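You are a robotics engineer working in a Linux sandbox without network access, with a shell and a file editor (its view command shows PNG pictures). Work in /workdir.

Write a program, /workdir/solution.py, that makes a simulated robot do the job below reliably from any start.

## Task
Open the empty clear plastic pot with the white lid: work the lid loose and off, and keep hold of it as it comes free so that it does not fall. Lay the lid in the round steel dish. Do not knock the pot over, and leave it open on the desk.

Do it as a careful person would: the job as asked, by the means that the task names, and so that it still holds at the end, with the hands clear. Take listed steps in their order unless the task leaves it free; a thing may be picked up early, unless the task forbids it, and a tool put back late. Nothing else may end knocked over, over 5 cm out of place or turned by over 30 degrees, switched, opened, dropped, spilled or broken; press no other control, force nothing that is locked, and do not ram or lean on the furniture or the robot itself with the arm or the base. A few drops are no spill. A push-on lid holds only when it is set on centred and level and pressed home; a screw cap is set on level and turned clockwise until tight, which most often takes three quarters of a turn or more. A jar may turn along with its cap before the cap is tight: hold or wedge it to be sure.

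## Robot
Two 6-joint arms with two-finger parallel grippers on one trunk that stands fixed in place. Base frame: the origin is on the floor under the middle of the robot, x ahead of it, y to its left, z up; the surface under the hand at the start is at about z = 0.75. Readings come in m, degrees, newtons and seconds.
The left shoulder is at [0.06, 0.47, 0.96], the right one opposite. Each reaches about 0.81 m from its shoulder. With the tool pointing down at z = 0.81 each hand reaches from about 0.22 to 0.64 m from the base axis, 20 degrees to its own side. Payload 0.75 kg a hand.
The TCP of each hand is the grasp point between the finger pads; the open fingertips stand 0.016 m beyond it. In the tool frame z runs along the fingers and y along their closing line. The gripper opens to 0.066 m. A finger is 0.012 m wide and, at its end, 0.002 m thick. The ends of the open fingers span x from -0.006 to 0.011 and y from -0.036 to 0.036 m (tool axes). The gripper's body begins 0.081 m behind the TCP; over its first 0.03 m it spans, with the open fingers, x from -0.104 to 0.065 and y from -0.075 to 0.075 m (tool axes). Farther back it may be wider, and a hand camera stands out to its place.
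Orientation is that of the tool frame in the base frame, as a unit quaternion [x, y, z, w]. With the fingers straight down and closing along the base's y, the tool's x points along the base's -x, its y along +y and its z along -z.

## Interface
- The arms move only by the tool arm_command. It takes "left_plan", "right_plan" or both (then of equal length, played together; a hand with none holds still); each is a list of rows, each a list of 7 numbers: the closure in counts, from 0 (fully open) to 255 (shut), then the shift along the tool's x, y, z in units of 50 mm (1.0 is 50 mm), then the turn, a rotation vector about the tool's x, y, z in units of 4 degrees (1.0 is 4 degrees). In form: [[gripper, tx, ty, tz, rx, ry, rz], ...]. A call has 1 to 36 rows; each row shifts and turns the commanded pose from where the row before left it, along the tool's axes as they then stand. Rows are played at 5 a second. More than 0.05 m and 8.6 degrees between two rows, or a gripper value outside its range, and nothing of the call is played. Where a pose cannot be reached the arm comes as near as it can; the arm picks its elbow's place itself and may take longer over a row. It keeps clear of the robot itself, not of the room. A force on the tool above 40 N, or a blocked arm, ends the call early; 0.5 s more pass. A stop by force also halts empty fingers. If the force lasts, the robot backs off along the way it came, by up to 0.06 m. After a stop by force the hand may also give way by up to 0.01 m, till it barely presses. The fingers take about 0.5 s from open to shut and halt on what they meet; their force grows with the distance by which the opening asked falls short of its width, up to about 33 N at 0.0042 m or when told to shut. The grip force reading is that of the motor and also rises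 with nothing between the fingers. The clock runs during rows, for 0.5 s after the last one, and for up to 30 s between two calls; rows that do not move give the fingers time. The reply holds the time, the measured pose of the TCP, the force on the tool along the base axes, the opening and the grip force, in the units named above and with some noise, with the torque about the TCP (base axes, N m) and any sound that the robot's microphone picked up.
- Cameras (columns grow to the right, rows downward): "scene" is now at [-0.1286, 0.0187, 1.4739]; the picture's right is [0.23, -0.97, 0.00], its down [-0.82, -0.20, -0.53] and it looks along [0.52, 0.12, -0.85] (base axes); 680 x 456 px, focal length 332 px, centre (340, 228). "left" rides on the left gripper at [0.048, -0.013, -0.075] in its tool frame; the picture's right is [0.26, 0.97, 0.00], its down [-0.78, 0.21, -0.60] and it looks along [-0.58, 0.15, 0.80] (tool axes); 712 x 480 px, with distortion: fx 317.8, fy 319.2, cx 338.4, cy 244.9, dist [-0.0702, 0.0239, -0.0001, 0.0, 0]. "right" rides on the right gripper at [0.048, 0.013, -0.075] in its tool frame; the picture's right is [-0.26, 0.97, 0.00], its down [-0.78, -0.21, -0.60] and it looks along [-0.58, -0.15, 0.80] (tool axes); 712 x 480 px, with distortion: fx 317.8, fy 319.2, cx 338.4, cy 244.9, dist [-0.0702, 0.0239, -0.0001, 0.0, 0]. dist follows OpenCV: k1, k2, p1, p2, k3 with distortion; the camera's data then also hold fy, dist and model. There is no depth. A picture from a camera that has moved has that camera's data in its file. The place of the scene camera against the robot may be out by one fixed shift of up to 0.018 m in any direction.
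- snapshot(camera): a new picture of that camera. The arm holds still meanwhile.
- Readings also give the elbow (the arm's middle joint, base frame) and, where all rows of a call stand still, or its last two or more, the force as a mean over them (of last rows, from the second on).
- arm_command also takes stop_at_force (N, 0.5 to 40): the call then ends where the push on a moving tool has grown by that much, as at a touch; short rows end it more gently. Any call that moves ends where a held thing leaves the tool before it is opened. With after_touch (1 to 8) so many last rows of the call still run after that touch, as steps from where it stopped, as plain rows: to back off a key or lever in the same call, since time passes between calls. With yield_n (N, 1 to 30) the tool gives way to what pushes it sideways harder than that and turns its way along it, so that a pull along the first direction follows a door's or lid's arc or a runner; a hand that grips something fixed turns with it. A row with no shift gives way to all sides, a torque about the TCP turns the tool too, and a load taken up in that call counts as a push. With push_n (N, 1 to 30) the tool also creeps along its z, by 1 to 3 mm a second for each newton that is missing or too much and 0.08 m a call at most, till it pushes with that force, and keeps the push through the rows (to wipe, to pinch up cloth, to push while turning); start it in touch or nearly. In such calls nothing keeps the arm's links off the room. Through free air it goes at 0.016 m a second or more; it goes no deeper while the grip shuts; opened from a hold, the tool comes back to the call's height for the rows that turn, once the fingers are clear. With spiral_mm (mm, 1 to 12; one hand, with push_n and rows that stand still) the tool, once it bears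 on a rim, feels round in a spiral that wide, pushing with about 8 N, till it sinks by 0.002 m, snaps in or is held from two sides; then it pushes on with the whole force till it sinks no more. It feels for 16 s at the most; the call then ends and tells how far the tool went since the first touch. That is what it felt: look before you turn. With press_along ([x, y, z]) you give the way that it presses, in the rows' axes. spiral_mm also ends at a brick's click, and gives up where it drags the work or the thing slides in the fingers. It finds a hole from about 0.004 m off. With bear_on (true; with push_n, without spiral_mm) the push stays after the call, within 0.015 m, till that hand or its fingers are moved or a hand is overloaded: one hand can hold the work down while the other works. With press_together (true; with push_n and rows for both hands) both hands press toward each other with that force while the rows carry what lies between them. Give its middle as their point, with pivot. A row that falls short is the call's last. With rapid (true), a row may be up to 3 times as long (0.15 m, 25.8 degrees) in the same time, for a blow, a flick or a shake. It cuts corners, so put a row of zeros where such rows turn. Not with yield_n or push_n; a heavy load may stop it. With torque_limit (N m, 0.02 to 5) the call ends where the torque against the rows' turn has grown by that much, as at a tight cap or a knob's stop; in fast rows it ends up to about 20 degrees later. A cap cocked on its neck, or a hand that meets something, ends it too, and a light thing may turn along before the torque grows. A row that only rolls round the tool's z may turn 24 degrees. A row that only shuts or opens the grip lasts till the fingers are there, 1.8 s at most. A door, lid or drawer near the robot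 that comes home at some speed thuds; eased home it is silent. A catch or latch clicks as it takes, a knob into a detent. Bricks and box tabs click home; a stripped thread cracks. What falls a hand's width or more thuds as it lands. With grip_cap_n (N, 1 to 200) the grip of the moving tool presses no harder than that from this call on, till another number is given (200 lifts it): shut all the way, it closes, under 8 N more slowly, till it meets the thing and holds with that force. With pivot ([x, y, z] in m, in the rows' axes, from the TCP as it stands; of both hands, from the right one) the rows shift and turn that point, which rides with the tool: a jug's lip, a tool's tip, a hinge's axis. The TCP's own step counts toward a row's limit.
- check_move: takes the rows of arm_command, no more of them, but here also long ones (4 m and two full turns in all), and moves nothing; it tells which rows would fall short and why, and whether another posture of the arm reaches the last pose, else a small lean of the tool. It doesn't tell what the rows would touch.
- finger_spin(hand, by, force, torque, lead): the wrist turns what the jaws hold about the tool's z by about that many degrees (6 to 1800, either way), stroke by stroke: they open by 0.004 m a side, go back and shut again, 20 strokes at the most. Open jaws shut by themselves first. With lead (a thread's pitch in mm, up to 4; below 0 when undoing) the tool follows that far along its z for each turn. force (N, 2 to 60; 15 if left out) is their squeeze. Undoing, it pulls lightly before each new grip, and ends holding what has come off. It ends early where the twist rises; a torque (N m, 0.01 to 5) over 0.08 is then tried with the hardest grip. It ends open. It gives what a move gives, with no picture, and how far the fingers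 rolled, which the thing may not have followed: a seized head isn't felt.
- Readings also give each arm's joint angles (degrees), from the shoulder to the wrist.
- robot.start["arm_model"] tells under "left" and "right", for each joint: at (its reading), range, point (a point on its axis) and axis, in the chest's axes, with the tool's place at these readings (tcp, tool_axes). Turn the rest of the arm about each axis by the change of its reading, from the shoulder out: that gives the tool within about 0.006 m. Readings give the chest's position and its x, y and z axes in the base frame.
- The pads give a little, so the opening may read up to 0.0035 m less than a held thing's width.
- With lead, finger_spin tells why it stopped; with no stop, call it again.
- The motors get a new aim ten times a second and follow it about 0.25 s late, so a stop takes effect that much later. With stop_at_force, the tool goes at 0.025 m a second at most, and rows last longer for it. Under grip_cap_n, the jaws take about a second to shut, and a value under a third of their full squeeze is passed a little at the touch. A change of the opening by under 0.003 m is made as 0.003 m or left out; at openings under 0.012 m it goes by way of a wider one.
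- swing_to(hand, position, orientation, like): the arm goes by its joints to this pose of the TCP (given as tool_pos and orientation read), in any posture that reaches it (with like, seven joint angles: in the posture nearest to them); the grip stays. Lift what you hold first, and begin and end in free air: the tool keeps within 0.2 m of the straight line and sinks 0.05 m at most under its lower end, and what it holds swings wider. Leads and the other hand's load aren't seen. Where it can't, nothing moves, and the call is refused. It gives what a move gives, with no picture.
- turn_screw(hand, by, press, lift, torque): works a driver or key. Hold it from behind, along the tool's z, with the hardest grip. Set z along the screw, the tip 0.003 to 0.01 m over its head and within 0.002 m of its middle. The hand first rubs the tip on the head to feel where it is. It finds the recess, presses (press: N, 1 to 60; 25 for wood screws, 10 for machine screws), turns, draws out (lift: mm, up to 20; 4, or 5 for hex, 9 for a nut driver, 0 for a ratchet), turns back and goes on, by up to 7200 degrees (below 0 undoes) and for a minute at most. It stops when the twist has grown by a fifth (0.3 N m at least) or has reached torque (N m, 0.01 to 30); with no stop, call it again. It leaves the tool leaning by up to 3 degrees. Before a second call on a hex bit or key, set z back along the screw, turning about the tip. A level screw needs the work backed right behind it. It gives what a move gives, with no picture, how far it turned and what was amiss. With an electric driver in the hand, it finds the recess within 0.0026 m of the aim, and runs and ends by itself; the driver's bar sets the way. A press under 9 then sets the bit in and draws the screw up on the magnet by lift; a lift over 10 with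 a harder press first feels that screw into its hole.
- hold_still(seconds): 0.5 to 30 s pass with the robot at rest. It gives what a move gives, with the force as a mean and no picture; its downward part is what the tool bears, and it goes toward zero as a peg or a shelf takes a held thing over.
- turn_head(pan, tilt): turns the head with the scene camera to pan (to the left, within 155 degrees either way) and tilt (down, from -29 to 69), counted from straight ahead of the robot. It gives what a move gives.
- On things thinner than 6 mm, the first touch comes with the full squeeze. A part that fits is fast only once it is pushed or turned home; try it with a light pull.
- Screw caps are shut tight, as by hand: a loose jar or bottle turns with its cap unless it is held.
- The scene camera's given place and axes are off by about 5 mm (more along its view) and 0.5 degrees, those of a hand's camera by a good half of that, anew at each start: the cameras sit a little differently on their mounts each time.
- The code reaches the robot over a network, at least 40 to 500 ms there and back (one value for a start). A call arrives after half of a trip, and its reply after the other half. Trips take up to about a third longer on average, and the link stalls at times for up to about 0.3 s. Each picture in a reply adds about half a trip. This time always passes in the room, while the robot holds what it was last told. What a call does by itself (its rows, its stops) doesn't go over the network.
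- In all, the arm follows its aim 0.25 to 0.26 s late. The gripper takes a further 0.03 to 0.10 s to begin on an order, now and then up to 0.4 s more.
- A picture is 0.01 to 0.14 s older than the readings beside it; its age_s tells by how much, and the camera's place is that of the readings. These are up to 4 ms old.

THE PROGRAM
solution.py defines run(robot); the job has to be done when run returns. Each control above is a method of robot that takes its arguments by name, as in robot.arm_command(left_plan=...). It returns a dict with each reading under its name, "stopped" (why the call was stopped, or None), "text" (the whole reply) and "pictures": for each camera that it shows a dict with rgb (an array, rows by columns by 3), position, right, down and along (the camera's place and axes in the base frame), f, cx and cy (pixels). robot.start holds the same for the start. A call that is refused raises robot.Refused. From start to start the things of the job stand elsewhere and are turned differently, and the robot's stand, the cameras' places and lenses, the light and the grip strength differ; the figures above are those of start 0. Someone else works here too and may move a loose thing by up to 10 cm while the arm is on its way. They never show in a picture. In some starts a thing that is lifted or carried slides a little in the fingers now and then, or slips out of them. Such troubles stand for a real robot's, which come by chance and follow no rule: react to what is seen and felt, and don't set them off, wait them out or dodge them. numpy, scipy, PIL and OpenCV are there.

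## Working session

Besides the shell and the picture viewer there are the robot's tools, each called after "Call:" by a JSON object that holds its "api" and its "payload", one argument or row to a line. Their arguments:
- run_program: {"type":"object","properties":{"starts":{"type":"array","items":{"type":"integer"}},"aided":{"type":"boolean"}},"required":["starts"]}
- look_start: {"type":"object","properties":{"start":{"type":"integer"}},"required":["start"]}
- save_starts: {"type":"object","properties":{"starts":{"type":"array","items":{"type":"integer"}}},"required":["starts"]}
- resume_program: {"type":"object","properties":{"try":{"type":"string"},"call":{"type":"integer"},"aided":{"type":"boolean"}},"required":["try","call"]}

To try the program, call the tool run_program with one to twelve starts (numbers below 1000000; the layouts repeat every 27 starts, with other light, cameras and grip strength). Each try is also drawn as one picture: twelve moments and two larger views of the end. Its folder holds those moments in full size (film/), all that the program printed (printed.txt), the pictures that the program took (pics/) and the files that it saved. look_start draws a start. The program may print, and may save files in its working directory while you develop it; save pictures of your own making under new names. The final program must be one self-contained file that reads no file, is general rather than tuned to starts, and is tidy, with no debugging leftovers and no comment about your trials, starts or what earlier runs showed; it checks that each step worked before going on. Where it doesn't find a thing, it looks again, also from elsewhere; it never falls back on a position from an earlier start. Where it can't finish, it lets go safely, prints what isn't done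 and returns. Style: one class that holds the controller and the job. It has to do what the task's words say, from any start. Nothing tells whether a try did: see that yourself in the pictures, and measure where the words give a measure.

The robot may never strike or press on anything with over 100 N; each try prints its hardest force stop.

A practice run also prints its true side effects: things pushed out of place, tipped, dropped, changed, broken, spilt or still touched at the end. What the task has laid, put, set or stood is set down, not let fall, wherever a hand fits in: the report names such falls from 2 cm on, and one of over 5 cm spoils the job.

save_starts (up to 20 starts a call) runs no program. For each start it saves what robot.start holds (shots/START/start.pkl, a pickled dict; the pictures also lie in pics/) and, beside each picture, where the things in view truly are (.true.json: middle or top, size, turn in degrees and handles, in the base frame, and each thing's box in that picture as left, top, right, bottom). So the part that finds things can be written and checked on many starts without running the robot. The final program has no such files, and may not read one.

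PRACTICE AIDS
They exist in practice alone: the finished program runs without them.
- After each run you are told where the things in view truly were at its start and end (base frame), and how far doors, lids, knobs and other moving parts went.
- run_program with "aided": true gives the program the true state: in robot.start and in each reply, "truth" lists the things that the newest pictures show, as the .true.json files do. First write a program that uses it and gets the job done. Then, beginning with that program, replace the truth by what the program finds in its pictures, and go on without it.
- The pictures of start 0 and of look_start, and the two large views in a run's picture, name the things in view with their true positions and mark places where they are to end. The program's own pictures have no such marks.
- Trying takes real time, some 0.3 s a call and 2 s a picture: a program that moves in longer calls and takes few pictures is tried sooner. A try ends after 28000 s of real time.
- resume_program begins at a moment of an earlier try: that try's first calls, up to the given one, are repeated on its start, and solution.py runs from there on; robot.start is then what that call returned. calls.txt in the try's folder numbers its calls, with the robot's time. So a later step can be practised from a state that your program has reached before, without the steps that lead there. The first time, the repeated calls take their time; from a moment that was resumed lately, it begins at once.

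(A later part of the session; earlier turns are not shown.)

Call:
{"api": "run_program", "payload": {
  "starts": [2,5,9,10,11,12,13,14],
  "aided": true
}}

```text
start 2: the program ran to its end; ended at 100 s after 68 calls; force stops 0; side effects: none; picture: runs/011_start2/film.png
truly, at the start (base frame, m): cotton bud pot middle [0.497, 0.164, 0.791], turned 48.0 degrees; dish top [0.482, -0.018, 0.764], turned -88.0 degrees; steel parts dish middle [0.482, -0.018, 0.771], turned -88.0 degrees; bud pot lid middle [0.497, 0.164, 0.831], turned 48.0 degrees; screwdriver bit middle [0.607, 0.023, 0.759], turned to 0.0 degrees (shut 0.0, open 360.0); tighten key middle [0.615, 0.076, 0.77], slid to -0.0 (shut 0.0, open 0.002); dust brush middle [0.592, 0.286, 0.755], turned -79.0 degrees; unscrew key middle [0.619, 0.097, 0.77], slid to -0.0 (shut 0.0, open 0.002); red solid state drive middle [0.65, -0.065, 0.753], turned 104.0 degrees; electric screwdriver middle [0.621, 0.109, 0.759], turned -99.0 degrees; paste spreader middle [0.675, 0.27, 0.754], turned -106.0 degrees; control key middle [0.685, -0.216, 0.77], slid to -0.0 (shut 0.0, open 0.003); spare memory module middle [0.655, 0.39, 0.752], turned -109.0 degrees; menu key middle [0.687, -0.24, 0.77], slid to -0.0 (shut 0.0, open 0.003); shift key middle [0.705, -0.224, 0.771], slid to -0.0 (shut 0.0, open 0.003)
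truly, at the end (base frame, m): cotton bud pot middle [0.5, 0.162, 0.791], turned 48.0 degrees; dish top [0.482, -0.018, 0.764], turned -88.0 degrees; dust brush middle [0.592, 0.286, 0.755], turned -79.0 degrees; upper memory module middle [0.435, -0.519, 0.846], turned -95.0 degrees; lower memory module middle [0.434, -0.529, 0.843], turned -95.0 degrees; spare memory module middle [0.655, 0.39, 0.752], turned -109.0 degrees; returned memory module middle [0.635, 0.455, 0.752], turned -76.0 degrees; power supply middle [0.553, -0.404, 0.775], turned -137.0 degrees; paste spreader middle [0.675, 0.27, 0.754], turned -106.0 degrees; mainboard middle [0.466, -0.55, 0.801], turned -95.0 degrees; electric screwdriver middle [0.621, 0.109, 0.759], turned -99.0 degrees; unscrew key middle [0.619, 0.097, 0.77], slid to -0.0 (shut 0.0, open 0.002); tighten key middle [0.615, 0.076, 0.77], slid to -0.0 (shut 0.0, open 0.002); bud pot lid middle [0.486, -0.023, 0.768], turned 26.0 degrees; steel parts dish middle [0.482, -0.018, 0.771], turned -88.0 degrees; test key middle [0.773, 0.22, 0.786], slid to -0.0 (shut 0.0, open 0.002)
truly, parts that move: screwdriver bit turns from 0 (shut) to 360 (open) degrees: 0 at the start, 0 to 0 on the way, 0 at the end; tighten key slides from 0 (shut) to 2 (open) mm: -0 at the start, -0 to -0 on the way, -0 at the end; unscrew key slides from 0 (shut) to 2 (open) mm: -0 at the start, -0 to -0 on the way, -0 at the end; control key slides from 0 (shut) to 3 (open) mm: -0 at the start, -0 to -0 on the way, -0 at the end; menu key slides from 0 (shut) to 3 (open) mm: -0 at the start, -0 to -0 on the way, -0 at the end; shift key slides from 0 (shut) to 3 (open) mm: -0 at the start, -0 to -0 on the way, -0 at the end; short flex cable turns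 from -60 (shut) to 60 (open) degrees: -0 at the start, -0 to -0 on the way, -0 at the end; aerial lead turns from -60 (shut) to 60 (open) degrees: -0.1 at the start, -0.1 to -0.1 on the way, -0.1 at the end
Done: the lid lies in the dish and the pot stands open.

start 5: the program ran to its end; ended at 103 s after 65 calls; force stops 0; side effects: none; picture: runs/011_start5/film.png
truly, at the start (base frame, m): cotton bud pot middle [0.429, 0.119, 0.791], turned 85.0 degrees; dish top [0.487, -0.103, 0.764], turned -159.0 degrees; bud pot lid middle [0.429, 0.119, 0.831], turned 85.0 degrees; steel parts dish middle [0.487, -0.103, 0.771], turned -159.0 degrees; dust brush middle [0.592, 0.186, 0.755], turned -79.0 degrees; unscrew key middle [0.619, -0.003, 0.77], slid to -0.0 (shut 0.0, open 0.002); electric screwdriver middle [0.621, 0.009, 0.759], turned -99.0 degrees; tighten key middle [0.615, -0.024, 0.77], slid to -0.0 (shut 0.0, open 0.002)
truly, at the end (base frame, m): cotton bud pot middle [0.432, 0.116, 0.791], turned 85.0 degrees; dish top [0.487, -0.103, 0.764], turned -159.0 degrees; returned memory module middle [0.635, 0.355, 0.752], turned -76.0 degrees; spare memory module middle [0.655, 0.29, 0.752], turned -109.0 degrees; dust brush middle [0.592, 0.186, 0.755], turned -79.0 degrees; bud pot lid middle [0.491, -0.111, 0.768], turned 71.0 degrees; steel parts dish middle [0.487, -0.103, 0.771], turned -159.0 degrees; upper memory module middle [0.435, -0.619, 0.846], turned -95.0 degrees; paste spreader middle [0.675, 0.17, 0.754], turned -106.0 degrees; lower memory module middle [0.434, -0.629, 0.843], turned -95.0 degrees; power supply middle [0.553, -0.504, 0.775], turned -137.0 degrees; control key middle [0.685, -0.316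, 0.77], slid to -0.0 (shut 0.0, open 0.003); menu key middle [0.687, -0.34, 0.77], slid to -0.0 (shut 0.0, open 0.003); alt key middle [0.688, -0.364, 0.77], slid to -0.0 (shut 0.0, open 0.003); red solid state drive middle [0.65, -0.165, 0.753], turned 104.0 degrees; mainboard middle [0.466, -0.65, 0.801], turned -95.0 degrees
truly, parts that move: unscrew key slides from 0 (shut) to 2 (open) mm: -0 at the start, -0 to -0 on the way, -0 at the end; tighten key slides from 0 (shut) to 2 (open) mm: -0 at the start, -0 to -0 on the way, -0 at the end; short flex cable turns from -60 (shut) to 60 (open) degrees: -0 at the start, -0 to -0 on the way, -0 at the end; aerial lead turns from -60 (shut) to 60 (open) degrees: -0.1 at the start, -0.1 to -0.1 on the way, -0.1 at the end; upper front memory clip turns from 0 (shut) to 10 (open) degrees: 0 at the start, 0 to 0 on the way, 0 at the end; lower front memory clip turns from 0 (shut) to 10 (open) degrees: 0 at the start, 0 to 0 on the way, 0 at the end; brass cooler screw turns from 0 (shut) to 1080 (open) degrees: 0 at the start, 0 to 0 on the way, 0 at the end; copper cooler screw turns from 0 (shut) to 1080 (open) degrees: 0 at the start, 0 to 0 on the way, 0 at the end
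Done: the lid lies in the dish and the pot stands open.

start 9: the program ran to its end; ended at 119 s after 67 calls; force stops 0; side effects: none; picture: runs/011_start9/film.png
truly, at the start (base frame, m): cotton bud pot middle [0.521, 0.23, 0.791], turned -113.0 degrees; dish top [0.539, -0.044, 0.764], turned 102.0 degrees; bud pot lid middle [0.521, 0.23, 0.831], turned -113.0 degrees; steel parts dish middle [0.539, -0.044, 0.771], turned 102.0 degrees; screwdriver bit middle [0.657, 0.023, 0.759], turned to 0.0 degrees (shut 0.0, open 360.0); tighten key middle [0.665, 0.076, 0.77], slid to -0.0 (shut 0.0, open 0.002); unscrew key middle [0.669, 0.097, 0.77], slid to -0.0 (shut 0.0, open 0.002); electric screwdriver middle [0.671, 0.109, 0.759], turned -99.0 degrees; dust brush middle [0.642, 0.286, 0.755], turned -79.0 degrees; red solid state drive middle [0.7, -0.065, 0.753], turned 104.0 degrees
truly, at the end (base frame, m): cotton bud pot middle [0.526, 0.228, 0.791], turned -113.0 degrees; dish top [0.539, -0.044, 0.764], turned 102.0 degrees; upper memory module middle [0.485, -0.519, 0.846], turned -95.0 degrees; lower memory module middle [0.484, -0.529, 0.843], turned -95.0 degrees; dust brush middle [0.642, 0.286, 0.755], turned -79.0 degrees; returned memory module middle [0.685, 0.455, 0.752], turned -76.0 degrees; wide flex cable middle [0.444, -0.608, 0.843], turned to 0.0 degrees (shut -60.0, open 60.0); spare memory module middle [0.705, 0.39, 0.752], turned -109.0 degrees; mainboard middle [0.516, -0.55, 0.801], turned -95.0 degrees; power supply middle [0.603, -0.404, 0.775], turned -137.0 degrees; paste spreader middle [0.725, 0.27, 0.754], turned -106.0 degrees; electric screwdriver middle [0.671, 0.109, 0.759], turned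 -99.0 degrees; bud pot lid middle [0.542, -0.053, 0.768], turned -162.0 degrees; unscrew key middle [0.669, 0.097, 0.77], slid to -0.0 (shut 0.0, open 0.002); steel parts dish middle [0.539, -0.044, 0.771], turned 102.0 degrees; tighten key middle [0.665, 0.076, 0.77], slid to -0.0 (shut 0.0, open 0.002)
truly, parts that move: screwdriver bit turns from 0 (shut) to 360 (open) degrees: 0 at the start, 0 to 0 on the way, 0 at the end; tighten key slides from 0 (shut) to 2 (open) mm: -0 at the start, -0 to -0 on the way, -0 at the end; unscrew key slides from 0 (shut) to 2 (open) mm: -0 at the start, -0 to -0 on the way, -0 at the end; short flex cable turns from -60 (shut) to 60 (open) degrees: -0 at the start, -0 to -0 on the way, -0 at the end; aerial lead turns from -60 (shut) to 60 (open) degrees: -0.1 at the start, -0.1 to -0.1 on the way, -0.1 at the end; test key slides from 0 (shut) to 2 (open) mm: -0 at the start, -0 to -0 on the way, -0 at the end; wide flex cable turns from -60 (shut) to 60 (open) degrees: 0 at the start, 0 to 0 on the way, 0 at the end; control key slides from 0 (shut) to 3 (open) mm: -0 at the start, -0 to -0 on the way, -0 at the end
Done: the lid lies in the dish and the pot stands open.

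start 10: the program ran to its end; ended at 88 s after 58 calls; force stops 0; side effects: none; picture: runs/011_start10/film.png
truly, at the start (base frame, m): cotton bud pot middle [0.451, 0.032, 0.791], turned 80.0 degrees; dish top [0.407, -0.172, 0.764], turned 91.0 degrees; bud pot lid middle [0.451, 0.032, 0.831], turned 80.0 degrees; steel parts dish middle [0.407, -0.172, 0.771], turned 91.0 degrees; dust brush middle [0.592, 0.186, 0.755], turned -79.0 degrees; unscrew key middle [0.619, -0.003, 0.77], slid to -0.0 (shut 0.0, open 0.002); tighten key middle [0.615, -0.024, 0.77], slid to -0.0 (shut 0.0, open 0.002); electric screwdriver middle [0.621, 0.009, 0.759], turned -99.0 degrees; screwdriver bit middle [0.607, -0.077, 0.759], turned to 0.0 degrees (shut 0.0, open 360.0); paste spreader middle [0.675, 0.17, 0.754], turned -106.0 degrees; spare memory module middle [0.655, 0.29, 0.752], turned -109.0 degrees
truly, at the end (base frame, m): cotton bud pot middle [0.454, 0.028, 0.791], turned 80.0 degrees; dish top [0.407, -0.172, 0.764], turned 91.0 degrees; bud pot lid middle [0.4, -0.178, 0.768], turned 81.0 degrees; steel parts dish middle [0.407, -0.172, 0.771], turned 91.0 degrees; returned memory module middle [0.635, 0.355, 0.752], turned -76.0 degrees; dust brush middle [0.592, 0.186, 0.755], turned -79.0 degrees; spare memory module middle [0.655, 0.29, 0.752], turned -109.0 degrees; upper memory module middle [0.435, -0.619, 0.846], turned -95.0 degrees; power supply middle [0.553, -0.504, 0.775], turned -137.0 degrees; lower memory module middle [0.434, -0.629, 0.843], turned -95.0 degrees; paste spreader middle [0.675, 0.17, 0.754], turned -106.0 degrees; control key middle [0.685, -0.316, 0.77], slid to -0.0 (shut 0.0, open 0.003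); menu key middle [0.687, -0.34, 0.77], slid to -0.0 (shut 0.0, open 0.003); alt key middle [0.688, -0.364, 0.77], slid to -0.0 (shut 0.0, open 0.003); red solid state drive middle [0.65, -0.165, 0.753], turned 104.0 degrees; mainboard middle [0.466, -0.65, 0.801], turned -95.0 degrees
truly, parts that move: unscrew key slides from 0 (shut) to 2 (open) mm: -0 at the start, -0 to -0 on the way, -0 at the end; tighten key slides from 0 (shut) to 2 (open) mm: -0 at the start, -0 to -0 on the way, -0 at the end; screwdriver bit turns from 0 (shut) to 360 (open) degrees: 0 at the start, 0 to 0 on the way, 0 at the end; short flex cable turns from -60 (shut) to 60 (open) degrees: -0 at the start, -0 to -0 on the way, -0 at the end; aerial lead turns from -60 (shut) to 60 (open) degrees: -0.1 at the start, -0.1 to -0.1 on the way, -0.1 at the end; upper front memory clip turns from 0 (shut) to 10 (open) degrees: 0 at the start, 0 to 0 on the way, 0 at the end; lower front memory clip turns from 0 (shut) to 10 (open) degrees: 0 at the start, 0 to 0 on the way, 0 at the end; brass cooler screw turns from 0 (shut) to 1080 (open) degrees: 0 at the start, 0 to 0 on the way, 0 at the end
Done: the lid lies in the dish and the pot stands open.

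start 11: the program ran to its end; ended at 86 s after 57 calls; force stops 0; side effects: none; picture: runs/011_start11/film.png
truly, at the start (base frame, m): cotton bud pot middle [0.489, -0.015, 0.791], turned 144.0 degrees; dish top [0.484, -0.164, 0.764], turned 13.0 degrees; bud pot lid middle [0.489, -0.015, 0.831], turned 144.0 degrees; dust brush middle [0.592, 0.186, 0.755], turned -79.0 degrees; steel parts dish middle [0.484, -0.164, 0.771], turned 13.0 degrees; unscrew key middle [0.619, -0.003, 0.77], slid to -0.0 (shut 0.0, open 0.002); tighten key middle [0.615, -0.024, 0.77], slid to -0.0 (shut 0.0, open 0.002); electric screwdriver middle [0.621, 0.009, 0.759], turned -99.0 degrees; screwdriver bit middle [0.607, -0.077, 0.759], turned to 0.0 degrees (shut 0.0, open 360.0); paste spreader middle [0.675, 0.17, 0.754], turned -106.0 degrees; spare memory module middle [0.655, 0.29, 0.752], turned -109.0 degrees
truly, at the end (base frame, m): cotton bud pot middle [0.494, -0.019, 0.791], turned 144.0 degrees; dish top [0.484, -0.164, 0.764], turned 13.0 degrees; bud pot lid middle [0.482, -0.166, 0.768], turned 144.0 degrees; steel parts dish middle [0.484, -0.164, 0.771], turned 13.0 degrees; returned memory module middle [0.635, 0.355, 0.752], turned -76.0 degrees; dust brush middle [0.592, 0.186, 0.755], turned -79.0 degrees; spare memory module middle [0.655, 0.29, 0.752], turned -109.0 degrees; upper memory module middle [0.435, -0.619, 0.846], turned -95.0 degrees; lower memory module middle [0.434, -0.629, 0.843], turned -95.0 degrees; power supply middle [0.553, -0.504, 0.775], turned -137.0 degrees; paste spreader middle [0.675, 0.17, 0.754], turned -106.0 degrees; control key middle [0.685, -0.316, 0.77], slid to -0.0 (shut 0.0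, open 0.003); menu key middle [0.687, -0.34, 0.77], slid to -0.0 (shut 0.0, open 0.003); red solid state drive middle [0.65, -0.165, 0.753], turned 104.0 degrees; alt key middle [0.688, -0.364, 0.77], slid to -0.0 (shut 0.0, open 0.003); mainboard middle [0.466, -0.65, 0.801], turned -95.0 degrees
truly, parts that move: unscrew key slides from 0 (shut) to 2 (open) mm: -0 at the start, -0 to -0 on the way, -0 at the end; tighten key slides from 0 (shut) to 2 (open) mm: -0 at the start, -0 to -0 on the way, -0 at the end; screwdriver bit turns from 0 (shut) to 360 (open) degrees: 0 at the start, 0 to 0 on the way, 0 at the end; short flex cable turns from -60 (shut) to 60 (open) degrees: -0 at the start, -0 to -0 on the way, -0 at the end; aerial lead turns from -60 (shut) to 60 (open) degrees: -0.1 at the start, -0.1 to -0.1 on the way, -0.1 at the end; upper front memory clip turns from 0 (shut) to 10 (open) degrees: 0 at the start, 0 to 0 on the way, 0 at the end; lower front memory clip turns from 0 (shut) to 10 (open) degrees: 0 at the start, 0 to 0 on the way, 0 at the end; brass cooler screw turns from 0 (shut) to 1080 (open) degrees: 0 at the start, 0 to 0 on the way, 0 at the end
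Done: the lid lies in the dish and the pot stands open.

start 12: the program ran to its end; ended at 103 s after 67 calls; force stops 0; side effects: none; picture: runs/011_start12/film.png
truly, at the start (base frame, m): cotton bud pot middle [0.361, 0.132, 0.791], turned 110.0 degrees; dish top [0.371, -0.093, 0.764], turned 104.0 degrees; bud pot lid middle [0.361, 0.132, 0.831], turned 110.0 degrees; steel parts dish middle [0.371, -0.093, 0.771], turned 104.0 degrees; dust brush middle [0.542, 0.286, 0.755], turned -79.0 degrees; electric screwdriver middle [0.571, 0.109, 0.759], turned -99.0 degrees; paste spreader middle [0.625, 0.27, 0.754], turned -106.0 degrees; spare memory module middle [0.605, 0.39, 0.752], turned -109.0 degrees; red solid state drive middle [0.6, -0.065, 0.753], turned 104.0 degrees
truly, at the end (base frame, m): cotton bud pot middle [0.362, 0.129, 0.791], turned 109.0 degrees; dish top [0.371, -0.093, 0.764], turned 104.0 degrees; dust brush middle [0.542, 0.286, 0.755], turned -79.0 degrees; upper memory module middle [0.385, -0.519, 0.846], turned -95.0 degrees; lower memory module middle [0.384, -0.529, 0.843], turned -95.0 degrees; spare memory module middle [0.605, 0.39, 0.752], turned -109.0 degrees; returned memory module middle [0.585, 0.455, 0.752], turned -76.0 degrees; power supply middle [0.503, -0.404, 0.775], turned -137.0 degrees; paste spreader middle [0.625, 0.27, 0.754], turned -106.0 degrees; bud pot lid middle [0.368, -0.091, 0.768], turned 107.0 degrees; mainboard middle [0.416, -0.55, 0.801], turned -95.0 degrees; steel parts dish middle [0.371, -0.093, 0.771], turned 104.0 degrees; long flex cable middle [0.318, -0.582, 0.833], turned to 0.1 degrees (shut -60.0, open 60.0); electric screwdriver middle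 [0.571, 0.109, 0.759], turned -99.0 degrees; wide flex cable middle [0.344, -0.608, 0.843], turned to 0.0 degrees (shut -60.0, open 60.0); unscrew key middle [0.569, 0.097, 0.77], slid to -0.0 (shut 0.0, open 0.002)
truly, parts that move: short flex cable turns from -60 (shut) to 60 (open) degrees: -0 at the start, -0 to -0 on the way, -0 at the end; aerial lead turns from -60 (shut) to 60 (open) degrees: -0.1 at the start, -0.1 to -0.1 on the way, -0.1 at the end; upper front memory clip turns from 0 (shut) to 10 (open) degrees: 0 at the start, 0 to 0 on the way, 0 at the end; lower front memory clip turns from 0 (shut) to 10 (open) degrees: 0 at the start, 0 to 0 on the way, 0 at the end; brass cooler screw turns from 0 (shut) to 1080 (open) degrees: 0 at the start, 0 to 0 on the way, 0 at the end; copper cooler screw turns from 0 (shut) to 1080 (open) degrees: 0 at the start, 0 to 0 on the way, 0 at the end; long flex cable turns from -60 (shut) to 60 (open) degrees: 0.1 at the start, 0.1 to 0.1 on the way, 0.1 at the end; wide flex cable turns from -60 (shut) to 60 (open) degrees: 0 at the start, 0 to 0 on the way, 0 at the end
Done: the lid lies in the dish and the pot stands open.

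start 13: the program ran to its end; ended at 94 s after 56 calls; force stops 0; side effects: none; picture: runs/011_start13/film.png
truly, at the start (base frame, m): cotton bud pot middle [0.363, 0.134, 0.791], turned -149.0 degrees; dish top [0.422, 0.0, 0.764], turned 90.0 degrees; steel parts dish middle [0.422, 0.0, 0.771], turned 90.0 degrees; bud pot lid middle [0.363, 0.134, 0.831], turned -149.0 degrees; screwdriver bit middle [0.607, 0.023, 0.759], turned to 0.0 degrees (shut 0.0, open 360.0); tighten key middle [0.615, 0.076, 0.77], slid to -0.0 (shut 0.0, open 0.002); red solid state drive middle [0.65, -0.065, 0.753], turned 104.0 degrees; electric screwdriver middle [0.621, 0.109, 0.759], turned -99.0 degrees; dust brush middle [0.592, 0.286, 0.755], turned -79.0 degrees; control key middle [0.685, -0.216, 0.77], slid to -0.0 (shut 0.0, open 0.003); menu key middle [0.687, -0.24, 0.77], slid to -0.0 (shut 0.0, open 0.003); shift key middle [0.705, -0.225, 0.771], slid to -0.0 (shut 0.0, open 0.003); aerial lead middle [0.406, -0.48, 0.83], turned to -0.1 degrees (shut -60.0, open 60.0); alt key middle [0.688, -0.264, 0.77], slid to -0.0 (shut 0.0, open 0.003); power supply middle [0.553, -0.404, 0.775], turned -137.0 degrees
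truly, at the end (base frame, m): cotton bud pot middle [0.371, 0.13, 0.791], turned -149.0 degrees; dish top [0.422, 0.0, 0.764], turned 90.0 degrees; dust brush middle [0.592, 0.286, 0.755], turned -79.0 degrees; upper memory module middle [0.435, -0.519, 0.846], turned -95.0 degrees; lower memory module middle [0.434, -0.529, 0.843], turned -95.0 degrees; spare memory module middle [0.655, 0.39, 0.752], turned -109.0 degrees; returned memory module middle [0.635, 0.455, 0.752], turned -76.0 degrees; long flex cable middle [0.368, -0.582, 0.833], turned to 0.1 degrees (shut -60.0, open 60.0); power supply middle [0.553, -0.404, 0.775], turned -137.0 degrees; paste spreader middle [0.675, 0.27, 0.754], turned -106.0 degrees; mainboard middle [0.466, -0.55, 0.801], turned -95.0 degrees; wide flex cable middle [0.394, -0.608, 0.843], turned to 0.0 degrees (shut -60.0, open 60.0); electric screwdriver middle [0.621, 0.109, 0.759], turned -99.0 degrees; tighten key middle [0.615, 0.076, 0.77], slid to -0.0 (shut 0.0, open 0.002); bud pot lid middle [0.424, -0.005, 0.768], turned -144.0 degrees; steel parts dish middle [0.422, 0.0, 0.771], turned 90.0 degrees
truly, parts that move: screwdriver bit turns from 0 (shut) to 360 (open) degrees: 0 at the start, 0 to 0 on the way, 0 at the end; tighten key slides from 0 (shut) to 2 (open) mm: -0 at the start, -0 to -0 on the way, -0 at the end; control key slides from 0 (shut) to 3 (open) mm: -0 at the start, -0 to -0 on the way, -0 at the end; menu key slides from 0 (shut) to 3 (open) mm: -0 at the start, -0 to -0 on the way, -0 at the end; shift key slides from 0 (shut) to 3 (open) mm: -0 at the start, -0 to -0 on the way, -0 at the end; aerial lead turns from -60 (shut) to 60 (open) degrees: -0.1 at the start, -0.1 to -0.1 on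 the way, -0.1 at the end; alt key slides from 0 (shut) to 3 (open) mm: -0 at the start, -0 to -0 on the way, -0 at the end; long flex cable turns from -60 (shut) to 60 (open) degrees: 0.1 at the start, 0.1 to 0.1 on the way, 0.1 at the end
Done: the lid lies in the dish and the pot stands open.

start 14: the program ran to its end; ended at 119 s after 70 calls; force stops 0; side effects: none; picture: runs/011_start14/film.png
truly, at the start (base frame, m): cotton bud pot middle [0.513, 0.148, 0.791], turned 91.0 degrees; dish top [0.479, -0.152, 0.764], turned 160.0 degrees; bud pot lid middle [0.513, 0.148, 0.831], turned 91.0 degrees; steel parts dish middle [0.479, -0.152, 0.771], turned 160.0 degrees; dust brush middle [0.642, 0.186, 0.755], turned -79.0 degrees; screwdriver bit middle [0.657, -0.077, 0.759], turned to 0.0 degrees (shut 0.0, open 360.0); tighten key middle [0.665, -0.024, 0.77], slid to -0.0 (shut 0.0, open 0.002); unscrew key middle [0.669, -0.003, 0.77], slid to -0.0 (shut 0.0, open 0.002); electric screwdriver middle [0.671, 0.009, 0.759], turned -99.0 degrees; spare memory module middle [0.705, 0.29, 0.752], turned -109.0 degrees; returned memory module middle [0.685, 0.355, 0.752], turned -76.0 degrees
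truly, at the end (base frame, m): cotton bud pot middle [0.515, 0.146, 0.791], turned 90.0 degrees; dish top [0.479, -0.152, 0.764], turned 160.0 degrees; bud pot lid middle [0.479, -0.152, 0.768], turned 67.0 degrees; steel parts dish middle [0.479, -0.152, 0.771], turned 160.0 degrees; returned memory module middle [0.685, 0.355, 0.752], turned -76.0 degrees; dust brush middle [0.642, 0.186, 0.755], turned -79.0 degrees; spare memory module middle [0.705, 0.29, 0.752], turned -109.0 degrees; upper memory module middle [0.485, -0.619, 0.846], turned -95.0 degrees; lower memory module middle [0.484, -0.629, 0.843], turned -95.0 degrees; paste spreader middle [0.725, 0.17, 0.754], turned -106.0 degrees; power supply middle [0.603, -0.504, 0.775], turned -137.0 degrees; mainboard middle [0.516, -0.65, 0.801], turned -95.0 degrees
truly, parts that move: screwdriver bit turns from 0 (shut) to 360 (open) degrees: 0 at the start, 0 to 0 on the way, 0 at the end; tighten key slides from 0 (shut) to 2 (open) mm: -0 at the start, -0 to -0 on the way, -0 at the end; unscrew key slides from 0 (shut) to 2 (open) mm: -0 at the start, -0 to -0 on the way, -0 at the end; short flex cable turns from -60 (shut) to 60 (open) degrees: -0 at the start, -0 to -0 on the way, -0 at the end; aerial lead turns from -60 (shut) to 60 (open) degrees: -0.1 at the start, -0.1 to -0.1 on the way, -0.1 at the end; upper front memory clip turns from 0 (shut) to 10 (open) degrees: 0 at the start, 0 to 0 on the way, 0 at the end; lower front memory clip turns from 0 (shut) to 10 (open) degrees: 0 at the start, 0 to 0 on the way, 0 at the end; brass cooler screw turns from 0 (shut) to 1080 (open) degrees: 0 at the start, 0 to 0 on the way, 0 at the end
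Done: the lid lies in the dish and the pot stands open.
```

```bash
cd /workdir && cat > dev/st.py <<'E'
import sys,glob,re
for r in sorted(sum([glob.glob('/workdir/runs/%s*/log.txt'%a) for a in sys.argv[1:]],[])):
    t=open(r).read()
    f=lambda p:[float(x) for x in re.findall(p,t)]
    n=lambda v:' '.join('%d'%round(x*100) for x in v)
    g=re.search(r'GRIP right 255',t); it=re.findall(r'in tool \[([^]]*)\]',t[:g.start()])[-1].split() if g else ''
    print(r.split('/')[3],'| sh',n(f(r'share ([\d.]+)')),'| lid',n([min(f(r'spot_lid.*\] ([-\d.]+)') or [0])]),'dish',n(f(r'spot_dish.*\] ([-\d.]+)')),'pot',n(f(r'spot_pot.*\] ([-\d.]+)')),'| op',*re.findall(r'GRIP \w+ 255 \[.*?\] 0.0(\d+)',t),'seat',*it,'| tilt',max(f(r'pot\[.*?\] t(\d+)') or [-1]),'snd',*re.findall(r"SOUND \[(.*)\]",t))
E
python3 dev/st.py 011
```

```text
011_start10 | sh 91 91 84 75 99 97 94 92 | lid 65 dish 70 72 51 69 pot 92 | op 53 597 seat 4.6 2.3 8. | tilt 0.0 snd 'pop'
011_start11 | sh 99 87 75 74 99 99 94 92 | lid 64 dish 65 64 43 64 pot 82 | op 534 605 seat 4.5 -0.9 6.9 | tilt 0.0 snd 'pop'
011_start12 | sh 99 91 85 76 96 98 93 94 | lid 69 dish 73 73 51 71 pot 90 | op 539 605 seat 5.3 -0.4 7. | tilt 1.0 snd 'pop'
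011_start13 | sh 93 77 83 80 95 95 85 90 | lid 68 dish 62 62 44 64 pot 83 | op 54 599 seat 3.1 -0.4 7. | tilt 0.0 snd 'pop'
011_start14 | sh 100 94 87 81 100 98 94 95 | lid 67 dish 59 59 48 61 pot 83 | op 539 607 seat 4.8 2.2 7.6 | tilt 2.0 snd 'pop'
011_start2 | sh 98 91 83 79 86 97 84 90 90 | lid 65 dish 59 59 43 59 pot 71 | op 542 6 seat 2.5 0.8 8. | tilt 2.0 snd 'pop'
011_start5 | sh 100 92 85 83 97 100 93 91 | lid 68 dish 55 55 38 54 pot 91 | op 536 607 seat 2.9 -0.5 6.6 | tilt 1.0 snd 'pop'
011_start9 | sh 97 96 89 84 100 98 96 91 | lid 66 dish 65 65 45 63 pot 90 | op 538 601 seat 3.4 -0.6 5.4 | tilt 1.0 snd 'pop'
```

Call:
{"api": "run_program", "payload": {
  "starts": [1014,1015,1016,1017,1018,1019]
}}

```text
start 1014: the program ran to its end; ended at 103 s after 66 calls; force stops 0; side effects: none; picture: runs/012_start1014/film.png
truly, at the start (base frame, m): cotton bud pot middle [0.416, 0.133, 0.791], turned -1.0 degrees; dish top [0.409, -0.114, 0.764], turned 90.0 degrees; steel parts dish middle [0.409, -0.114, 0.771], turned 90.0 degrees; bud pot lid middle [0.416, 0.133, 0.831], turned -1.0 degrees; screwdriver bit middle [0.657, -0.077, 0.759], turned to 0.0 degrees (shut 0.0, open 360.0); tighten key middle [0.665, -0.024, 0.77], slid to -0.0 (shut 0.0, open 0.002); unscrew key middle [0.669, -0.003, 0.77], slid to -0.0 (shut 0.0, open 0.002); electric screwdriver middle [0.671, 0.009, 0.759], turned -99.0 degrees; red solid state drive middle [0.7, -0.165, 0.753], turned 104.0 degrees
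truly, at the end (base frame, m): cotton bud pot middle [0.417, 0.132, 0.791], turned -3.0 degrees; dish top [0.409, -0.114, 0.764], turned 90.0 degrees; bud pot lid middle [0.406, -0.111, 0.768], turned -11.0 degrees; steel parts dish middle [0.409, -0.114, 0.771], turned 90.0 degrees; returned memory module middle [0.685, 0.355, 0.752], turned -76.0 degrees; dust brush middle [0.642, 0.186, 0.755], turned -79.0 degrees; spare memory module middle [0.705, 0.29, 0.752], turned -109.0 degrees; upper memory module middle [0.485, -0.619, 0.846], turned -95.0 degrees; lower memory module middle [0.484, -0.629, 0.843], turned -95.0 degrees; paste spreader middle [0.725, 0.17, 0.754], turned -106.0 degrees; power supply middle [0.603, -0.504, 0.775], turned -137.0 degrees; mainboard middle [0.516, -0.65, 0.801], turned -95.0 degrees
truly, parts that move: screwdriver bit turns from 0 (shut) to 360 (open) degrees: 0 at the start, 0 to 0 on the way, 0 at the end; tighten key slides from 0 (shut) to 2 (open) mm: -0 at the start, -0 to -0 on the way, -0 at the end; unscrew key slides from 0 (shut) to 2 (open) mm: -0 at the start, -0 to -0 on the way, -0 at the end; long flex cable turns from -60 (shut) to 60 (open) degrees: 0.1 at the start, 0.1 to 0.1 on the way, 0.1 at the end; test key slides from 0 (shut) to 2 (open) mm: -0 at the start, -0 to -0 on the way, -0 at the end; shift key slides from 0 (shut) to 3 (open) mm: -0 at the start, -0 to -0 on the way, -0 at the end; tab key slides from 0 (shut) to 3 (open) mm: -0 at the start, -0 to -0 on the way, -0 at the end
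Done: the lid lies in the dish and the pot stands open.

start 1015: the program ran to its end; ended at 103 s after 64 calls; force stops 0; side effects: none; picture: runs/012_start1015/film.png
truly, at the start (base frame, m): cotton bud pot middle [0.433, 0.197, 0.791], turned -150.0 degrees; dish top [0.37, -0.103, 0.764], turned 85.0 degrees; steel parts dish middle [0.37, -0.103, 0.771], turned 85.0 degrees; bud pot lid middle [0.433, 0.197, 0.831], turned -150.0 degrees; screwdriver bit middle [0.607, -0.027, 0.759], turned to 0.0 degrees (shut 0.0, open 360.0); tighten key middle [0.615, 0.026, 0.77], slid to -0.0 (shut 0.0, open 0.002); electric screwdriver middle [0.621, 0.059, 0.759], turned -99.0 degrees; red solid state drive middle [0.65, -0.115, 0.753], turned 104.0 degrees
truly, at the end (base frame, m): cotton bud pot middle [0.436, 0.195, 0.791], turned -152.0 degrees; dish top [0.37, -0.103, 0.764], turned 85.0 degrees; dust brush middle [0.592, 0.236, 0.755], turned -79.0 degrees; returned memory module middle [0.635, 0.405, 0.752], turned -76.0 degrees; spare memory module middle [0.655, 0.34, 0.752], turned -109.0 degrees; bud pot lid middle [0.374, -0.115, 0.768], turned -167.0 degrees; upper memory module middle [0.435, -0.569, 0.846], turned -95.0 degrees; steel parts dish middle [0.37, -0.103, 0.771], turned 85.0 degrees; lower memory module middle [0.434, -0.579, 0.843], turned -95.0 degrees; paste spreader middle [0.675, 0.22, 0.754], turned -106.0 degrees; power supply middle [0.553, -0.454, 0.775], turned -137.0 degrees; long flex cable middle [0.368, -0.632, 0.833], turned to 0.1 degrees (shut -60.0, open 60.0); mainboard middle [0.466, -0.6, 0.801], turned -95.0 degrees; electric screwdriver middle [0.621, 0.059, 0.759], turned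 -99.0 degrees; unscrew key middle [0.619, 0.047, 0.77], slid to -0.0 (shut 0.0, open 0.002); wide flex cable middle [0.394, -0.658, 0.843], turned to 0.0 degrees (shut -60.0, open 60.0)
truly, parts that move: screwdriver bit turns from 0 (shut) to 360 (open) degrees: 0 at the start, 0 to 0 on the way, 0 at the end; tighten key slides from 0 (shut) to 2 (open) mm: -0 at the start, -0 to -0 on the way, -0 at the end; short flex cable turns from -60 (shut) to 60 (open) degrees: -0 at the start, -0 to -0 on the way, -0 at the end; aerial lead turns from -60 (shut) to 60 (open) degrees: -0.1 at the start, -0.1 to -0.1 on the way, -0.1 at the end; long flex cable turns from -60 (shut) to 60 (open) degrees: 0.1 at the start, 0.1 to 0.1 on the way, 0.1 at the end; wide flex cable turns from -60 (shut) to 60 (open) degrees: 0 at the start, 0 to 0 on the way, 0 at the end; menu key slides from 0 (shut) to 3 (open) mm: -0 at the start, -0 to -0 on the way, -0 at the end; control key slides from 0 (shut) to 3 (open) mm: -0 at the start, -0 to -0 on the way, -0 at the end
Done: the lid lies in the dish and the pot stands open.

start 1016: the program ran to its end; ended at 101 s after 65 calls; force stops 0; side effects: none; picture: runs/012_start1016/film.png
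truly, at the start (base frame, m): cotton bud pot middle [0.475, 0.188, 0.791], turned -175.0 degrees; dish top [0.477, -0.096, 0.764], turned 93.0 degrees; bud pot lid middle [0.475, 0.188, 0.831], turned -175.0 degrees; steel parts dish middle [0.477, -0.096, 0.771], turned 93.0 degrees; dust brush middle [0.642, 0.286, 0.755], turned -79.0 degrees; unscrew key middle [0.669, 0.097, 0.77], slid to -0.0 (shut 0.0, open 0.002); electric screwdriver middle [0.671, 0.109, 0.759], turned -99.0 degrees; tighten key middle [0.665, 0.076, 0.77], slid to -0.0 (shut 0.0, open 0.002); spare memory module middle [0.705, 0.39, 0.752], turned -109.0 degrees; paste spreader middle [0.725, 0.27, 0.754], turned -106.0 degrees; returned memory module middle [0.685, 0.455, 0.752], turned -76.0 degrees; screwdriver bit middle [0.657, 0.023, 0.759], turned to 0.0 degrees (shut 0.0, open 360.0)
truly, at the end (base frame, m): cotton bud pot middle [0.48, 0.187, 0.791], turned -175.0 degrees; dish top [0.477, -0.096, 0.764], turned 93.0 degrees; upper memory module middle [0.485, -0.519, 0.846], turned -95.0 degrees; lower memory module middle [0.484, -0.529, 0.843], turned -95.0 degrees; dust brush middle [0.642, 0.286, 0.755], turned -79.0 degrees; bud pot lid middle [0.477, -0.1, 0.768], turned 160.0 degrees; steel parts dish middle [0.477, -0.096, 0.771], turned 93.0 degrees; wide flex cable middle [0.444, -0.608, 0.843], turned to 0.0 degrees (shut -60.0, open 60.0); mainboard middle [0.516, -0.55, 0.801], turned -95.0 degrees; returned memory module middle [0.685, 0.455, 0.752], turned -76.0 degrees; spare memory module middle [0.705, 0.39, 0.752], turned -109.0 degrees; power supply middle [0.603, -0.404, 0.775], turned -137.0 degrees; paste spreader middle [0.725, 0.27, 0.754],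 turned -106.0 degrees; electric screwdriver middle [0.671, 0.109, 0.759], turned -99.0 degrees; unscrew key middle [0.669, 0.097, 0.77], slid to -0.0 (shut 0.0, open 0.002); tighten key middle [0.665, 0.076, 0.77], slid to -0.0 (shut 0.0, open 0.002)
truly, parts that move: unscrew key slides from 0 (shut) to 2 (open) mm: -0 at the start, -0 to -0 on the way, -0 at the end; tighten key slides from 0 (shut) to 2 (open) mm: -0 at the start, -0 to -0 on the way, -0 at the end; screwdriver bit turns from 0 (shut) to 360 (open) degrees: 0 at the start, 0 to 0 on the way, 0 at the end; long flex cable turns from -60 (shut) to 60 (open) degrees: 0.1 at the start, 0.1 to 0.1 on the way, 0.1 at the end; short flex cable turns from -60 (shut) to 60 (open) degrees: -0 at the start, -0 to -0 on the way, -0 at the end; wide flex cable turns from -60 (shut) to 60 (open) degrees: 0 at the start, 0 to 0 on the way, 0 at the end; test key slides from 0 (shut) to 2 (open) mm: -0 at the start, -0 to -0 on the way, -0 at the end; control key slides from 0 (shut) to 3 (open) mm: -0 at the start, -0 to -0 on the way, -0 at the end
Done: the lid lies in the dish and the pot stands open.

start 1017: the program ran to its end; ended at 115 s after 65 calls; force stops 0; side effects: none; picture: runs/012_start1017/film.png
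truly, at the start (base frame, m): cotton bud pot middle [0.503, 0.105, 0.791], turned -50.0 degrees; dish top [0.478, -0.137, 0.764], turned -61.0 degrees; steel parts dish middle [0.478, -0.137, 0.771], turned -61.0 degrees; bud pot lid middle [0.503, 0.105, 0.831], turned -50.0 degrees; screwdriver bit middle [0.607, -0.027, 0.759], turned to 0.0 degrees (shut 0.0, open 360.0); red solid state drive middle [0.65, -0.115, 0.753], turned 104.0 degrees; tighten key middle [0.615, 0.026, 0.77], slid to -0.0 (shut 0.0, open 0.002); short flex cable middle [0.421, -0.528, 0.84], turned to -0.0 degrees (shut -60.0, open 60.0); aerial lead middle [0.406, -0.53, 0.83], turned to -0.1 degrees (shut -60.0, open 60.0); unscrew key middle [0.619, 0.047, 0.77], slid to -0.0 (shut 0.0, open 0.002)
truly, at the end (base frame, m): cotton bud pot middle [0.504, 0.104, 0.791], turned -50.0 degrees; dish top [0.478, -0.137, 0.764], turned -61.0 degrees; dust brush middle [0.592, 0.236, 0.755], turned -79.0 degrees; returned memory module middle [0.635, 0.405, 0.752], turned -76.0 degrees; spare memory module middle [0.655, 0.34, 0.752], turned -109.0 degrees; upper memory module middle [0.435, -0.569, 0.846], turned -95.0 degrees; bud pot lid middle [0.48, -0.139, 0.768], turned -73.0 degrees; steel parts dish middle [0.478, -0.137, 0.771], turned -61.0 degrees; lower memory module middle [0.434, -0.579, 0.843], turned -95.0 degrees; power supply middle [0.553, -0.454, 0.775], turned -137.0 degrees; paste spreader middle [0.675, 0.22, 0.754], turned -106.0 degrees; mainboard middle [0.466, -0.6, 0.801], turned -95.0 degrees; wide flex cable middle [0.394, -0.658, 0.843], turned to 0.0 degrees (shut -60.0, open 60.0); electric screwdriver middle [0.621, 0.059, 0.759], turned -99.0 degrees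; unscrew key middle [0.619, 0.047, 0.77], slid to -0.0 (shut 0.0, open 0.002); menu key middle [0.687, -0.29, 0.77], slid to -0.0 (shut 0.0, open 0.003)
truly, parts that move: screwdriver bit turns from 0 (shut) to 360 (open) degrees: 0 at the start, 0 to 0 on the way, 0 at the end; tighten key slides from 0 (shut) to 2 (open) mm: -0 at the start, -0 to -0 on the way, -0 at the end; short flex cable turns from -60 (shut) to 60 (open) degrees: -0 at the start, -0 to -0 on the way, -0 at the end; aerial lead turns from -60 (shut) to 60 (open) degrees: -0.1 at the start, -0.1 to -0.1 on the way, -0.1 at the end; unscrew key slides from 0 (shut) to 2 (open) mm: -0 at the start, -0 to -0 on the way, -0 at the end; upper front memory clip turns from 0 (shut) to 10 (open) degrees: 0 at the start, 0 to 0 on the way, 0 at the end; lower front memory clip turns from 0 (shut) to 10 (open) degrees: 0 at the start, 0 to 0 on the way, 0 at the end; brass cooler screw turns from 0 (shut) to 1080 (open) degrees: 0 at the start, 0 to 0 on the way, 0 at the end
Done: the lid lies in the dish and the pot stands open.

start 1018: the program ran to its end; ended at 103 s after 65 calls; force stops 0; side effects: none; picture: runs/012_start1018/film.png
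truly, at the start (base frame, m): cotton bud pot middle [0.361, 0.209, 0.791], turned -48.0 degrees; dish top [0.373, -0.037, 0.764], turned 33.0 degrees; steel parts dish middle [0.373, -0.037, 0.771], turned 33.0 degrees; bud pot lid middle [0.361, 0.209, 0.831], turned -48.0 degrees; dust brush middle [0.542, 0.286, 0.755], turned -79.0 degrees; screwdriver bit middle [0.557, 0.023, 0.759], turned to 0.0 degrees (shut 0.0, open 360.0); tighten key middle [0.565, 0.076, 0.77], slid to -0.0 (shut 0.0, open 0.002); returned memory module middle [0.585, 0.455, 0.752], turned -76.0 degrees; unscrew key middle [0.569, 0.097, 0.77], slid to -0.0 (shut 0.0, open 0.002); spare memory module middle [0.605, 0.39, 0.752], turned -109.0 degrees; electric screwdriver middle [0.571, 0.109, 0.759], turned -99.0 degrees; red solid state drive middle [0.6, -0.065, 0.753], turned 104.0 degrees; paste spreader middle [0.625, 0.27, 0.754], turned -106.0 degrees
truly, at the end (base frame, m): cotton bud pot middle [0.366, 0.208, 0.791], turned -49.0 degrees; dish top [0.373, -0.037, 0.764], turned 33.0 degrees; dust brush middle [0.542, 0.286, 0.755], turned -79.0 degrees; upper memory module middle [0.385, -0.519, 0.846], turned -95.0 degrees; spare memory module middle [0.605, 0.39, 0.752], turned -109.0 degrees; returned memory module middle [0.585, 0.455, 0.752], turned -76.0 degrees; lower memory module middle [0.384, -0.529, 0.843], turned -95.0 degrees; paste spreader middle [0.625, 0.27, 0.754], turned -106.0 degrees; power supply middle [0.503, -0.404, 0.775], turned -137.0 degrees; mainboard middle [0.416, -0.55, 0.801], turned -95.0 degrees; long flex cable middle [0.318, -0.582, 0.833], turned to 0.1 degrees (shut -60.0, open 60.0); electric screwdriver middle [0.571, 0.109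, 0.759], turned -99.0 degrees; unscrew key middle [0.569, 0.097, 0.77], slid to -0.0 (shut 0.0, open 0.002); wide flex cable middle [0.344, -0.608, 0.843], turned to 0.0 degrees (shut -60.0, open 60.0); tighten key middle [0.565, 0.076, 0.77], slid to -0.0 (shut 0.0, open 0.002); bud pot lid middle [0.378, -0.046, 0.768], turned -66.0 degrees
truly, parts that move: screwdriver bit turns from 0 (shut) to 360 (open) degrees: 0 at the start, 0 to 0 on the way, 0 at the end; tighten key slides from 0 (shut) to 2 (open) mm: -0 at the start, -0 to -0 on the way, -0 at the end; unscrew key slides from 0 (shut) to 2 (open) mm: -0 at the start, -0 to -0 on the way, -0 at the end; short flex cable turns from -60 (shut) to 60 (open) degrees: -0 at the start, -0 to -0 on the way, -0 at the end; aerial lead turns from -60 (shut) to 60 (open) degrees: -0.1 at the start, -0.1 to -0.1 on the way, -0.1 at the end; upper rear memory clip turns from 0 (shut) to 10 (open) degrees: 0 at the start, 0 to 0 on the way, 0 at the end; long flex cable turns from -60 (shut) to 60 (open) degrees: 0.1 at the start, 0.1 to 0.1 on the way, 0.1 at the end; wide flex cable turns from -60 (shut) to 60 (open) degrees: 0 at the start, 0 to 0 on the way, 0 at the end
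Done: the lid lies in the dish and the pot stands open.

start 1019: the program ran to its end; ended at 106 s after 66 calls; force stops 0; side effects: none; picture: runs/012_start1019/film.png
truly, at the start (base frame, m): cotton bud pot middle [0.568, 0.243, 0.791], turned 14.0 degrees; dish top [0.429, -0.045, 0.764], turned 14.0 degrees; bud pot lid middle [0.568, 0.243, 0.831], turned 14.0 degrees; steel parts dish middle [0.429, -0.045, 0.771], turned 14.0 degrees; dust brush middle [0.642, 0.286, 0.755], turned -79.0 degrees; returned memory module middle [0.685, 0.455, 0.752], turned -76.0 degrees; spare memory module middle [0.705, 0.39, 0.752], turned -109.0 degrees; paste spreader middle [0.725, 0.27, 0.754], turned -106.0 degrees; electric screwdriver middle [0.671, 0.109, 0.759], turned -99.0 degrees; screwdriver bit middle [0.657, 0.023, 0.759], turned to 0.0 degrees (shut 0.0, open 360.0); red solid state drive middle [0.7, -0.065, 0.753], turned 104.0 degrees; test key middle [0.823, 0.22, 0.786], slid to -0.0 (shut 0.0, open 0.002)
truly, at the end (base frame, m): cotton bud pot middle [0.57, 0.242, 0.791], turned 14.0 degrees; dish top [0.429, -0.045, 0.764], turned 14.0 degrees; short flex cable middle [0.471, -0.478, 0.84], turned to -0.0 degrees (shut -60.0, open 60.0); aerial lead middle [0.456, -0.48, 0.83], turned to -0.1 degrees (shut -60.0, open 60.0); upper memory module middle [0.485, -0.519, 0.846], turned -95.0 degrees; dust brush middle [0.642, 0.286, 0.755], turned -79.0 degrees; lower memory module middle [0.484, -0.529, 0.843], turned -95.0 degrees; long flex cable middle [0.418, -0.582, 0.833], turned to 0.1 degrees (shut -60.0, open 60.0); returned memory module middle [0.685, 0.455, 0.752], turned -76.0 degrees; spare memory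 module middle [0.705, 0.39, 0.752], turned -109.0 degrees; wide flex cable middle [0.444, -0.608, 0.843], turned to 0.0 degrees (shut -60.0, open 60.0); mainboard middle [0.516, -0.55, 0.801], turned -95.0 degrees; bud pot lid middle [0.424, -0.044, 0.768], turned -26.0 degrees; power supply middle [0.603, -0.404, 0.775], turned -137.0 degrees; paste spreader middle [0.725, 0.27, 0.754], turned -106.0 degrees; steel parts dish middle [0.429, -0.045, 0.771], turned 14.0 degrees
truly, parts that move: screwdriver bit turns from 0 (shut) to 360 (open) degrees: 0 at the start, 0 to 0 on the way, 0 at the end; test key slides from 0 (shut) to 2 (open) mm: -0 at the start, -0 to -0 on the way, -0 at the end; short flex cable turns from -60 (shut) to 60 (open) degrees: -0 at the start, -0 to -0 on the way, -0 at the end; aerial lead turns from -60 (shut) to 60 (open) degrees: -0.1 at the start, -0.1 to -0.1 on the way, -0.1 at the end; upper front memory clip turns from 0 (shut) to 10 (open) degrees: 0 at the start, 0 to 0 on the way, 0 at the end; lower front memory clip turns from 0 (shut) to 10 (open) degrees: 0 at the start, 0 to 0 on the way, 0 at the end; brass cooler screw turns from 0 (shut) to 1080 (open) degrees: 0 at the start, 0 to 0 on the way, 0 at the end; copper cooler screw turns from 0 (shut) to 1080 (open) degrees: 0 at the start, 0 to 0 on the way, 0 at the end
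Done: the lid lies in the dish and the pot stands open.
```

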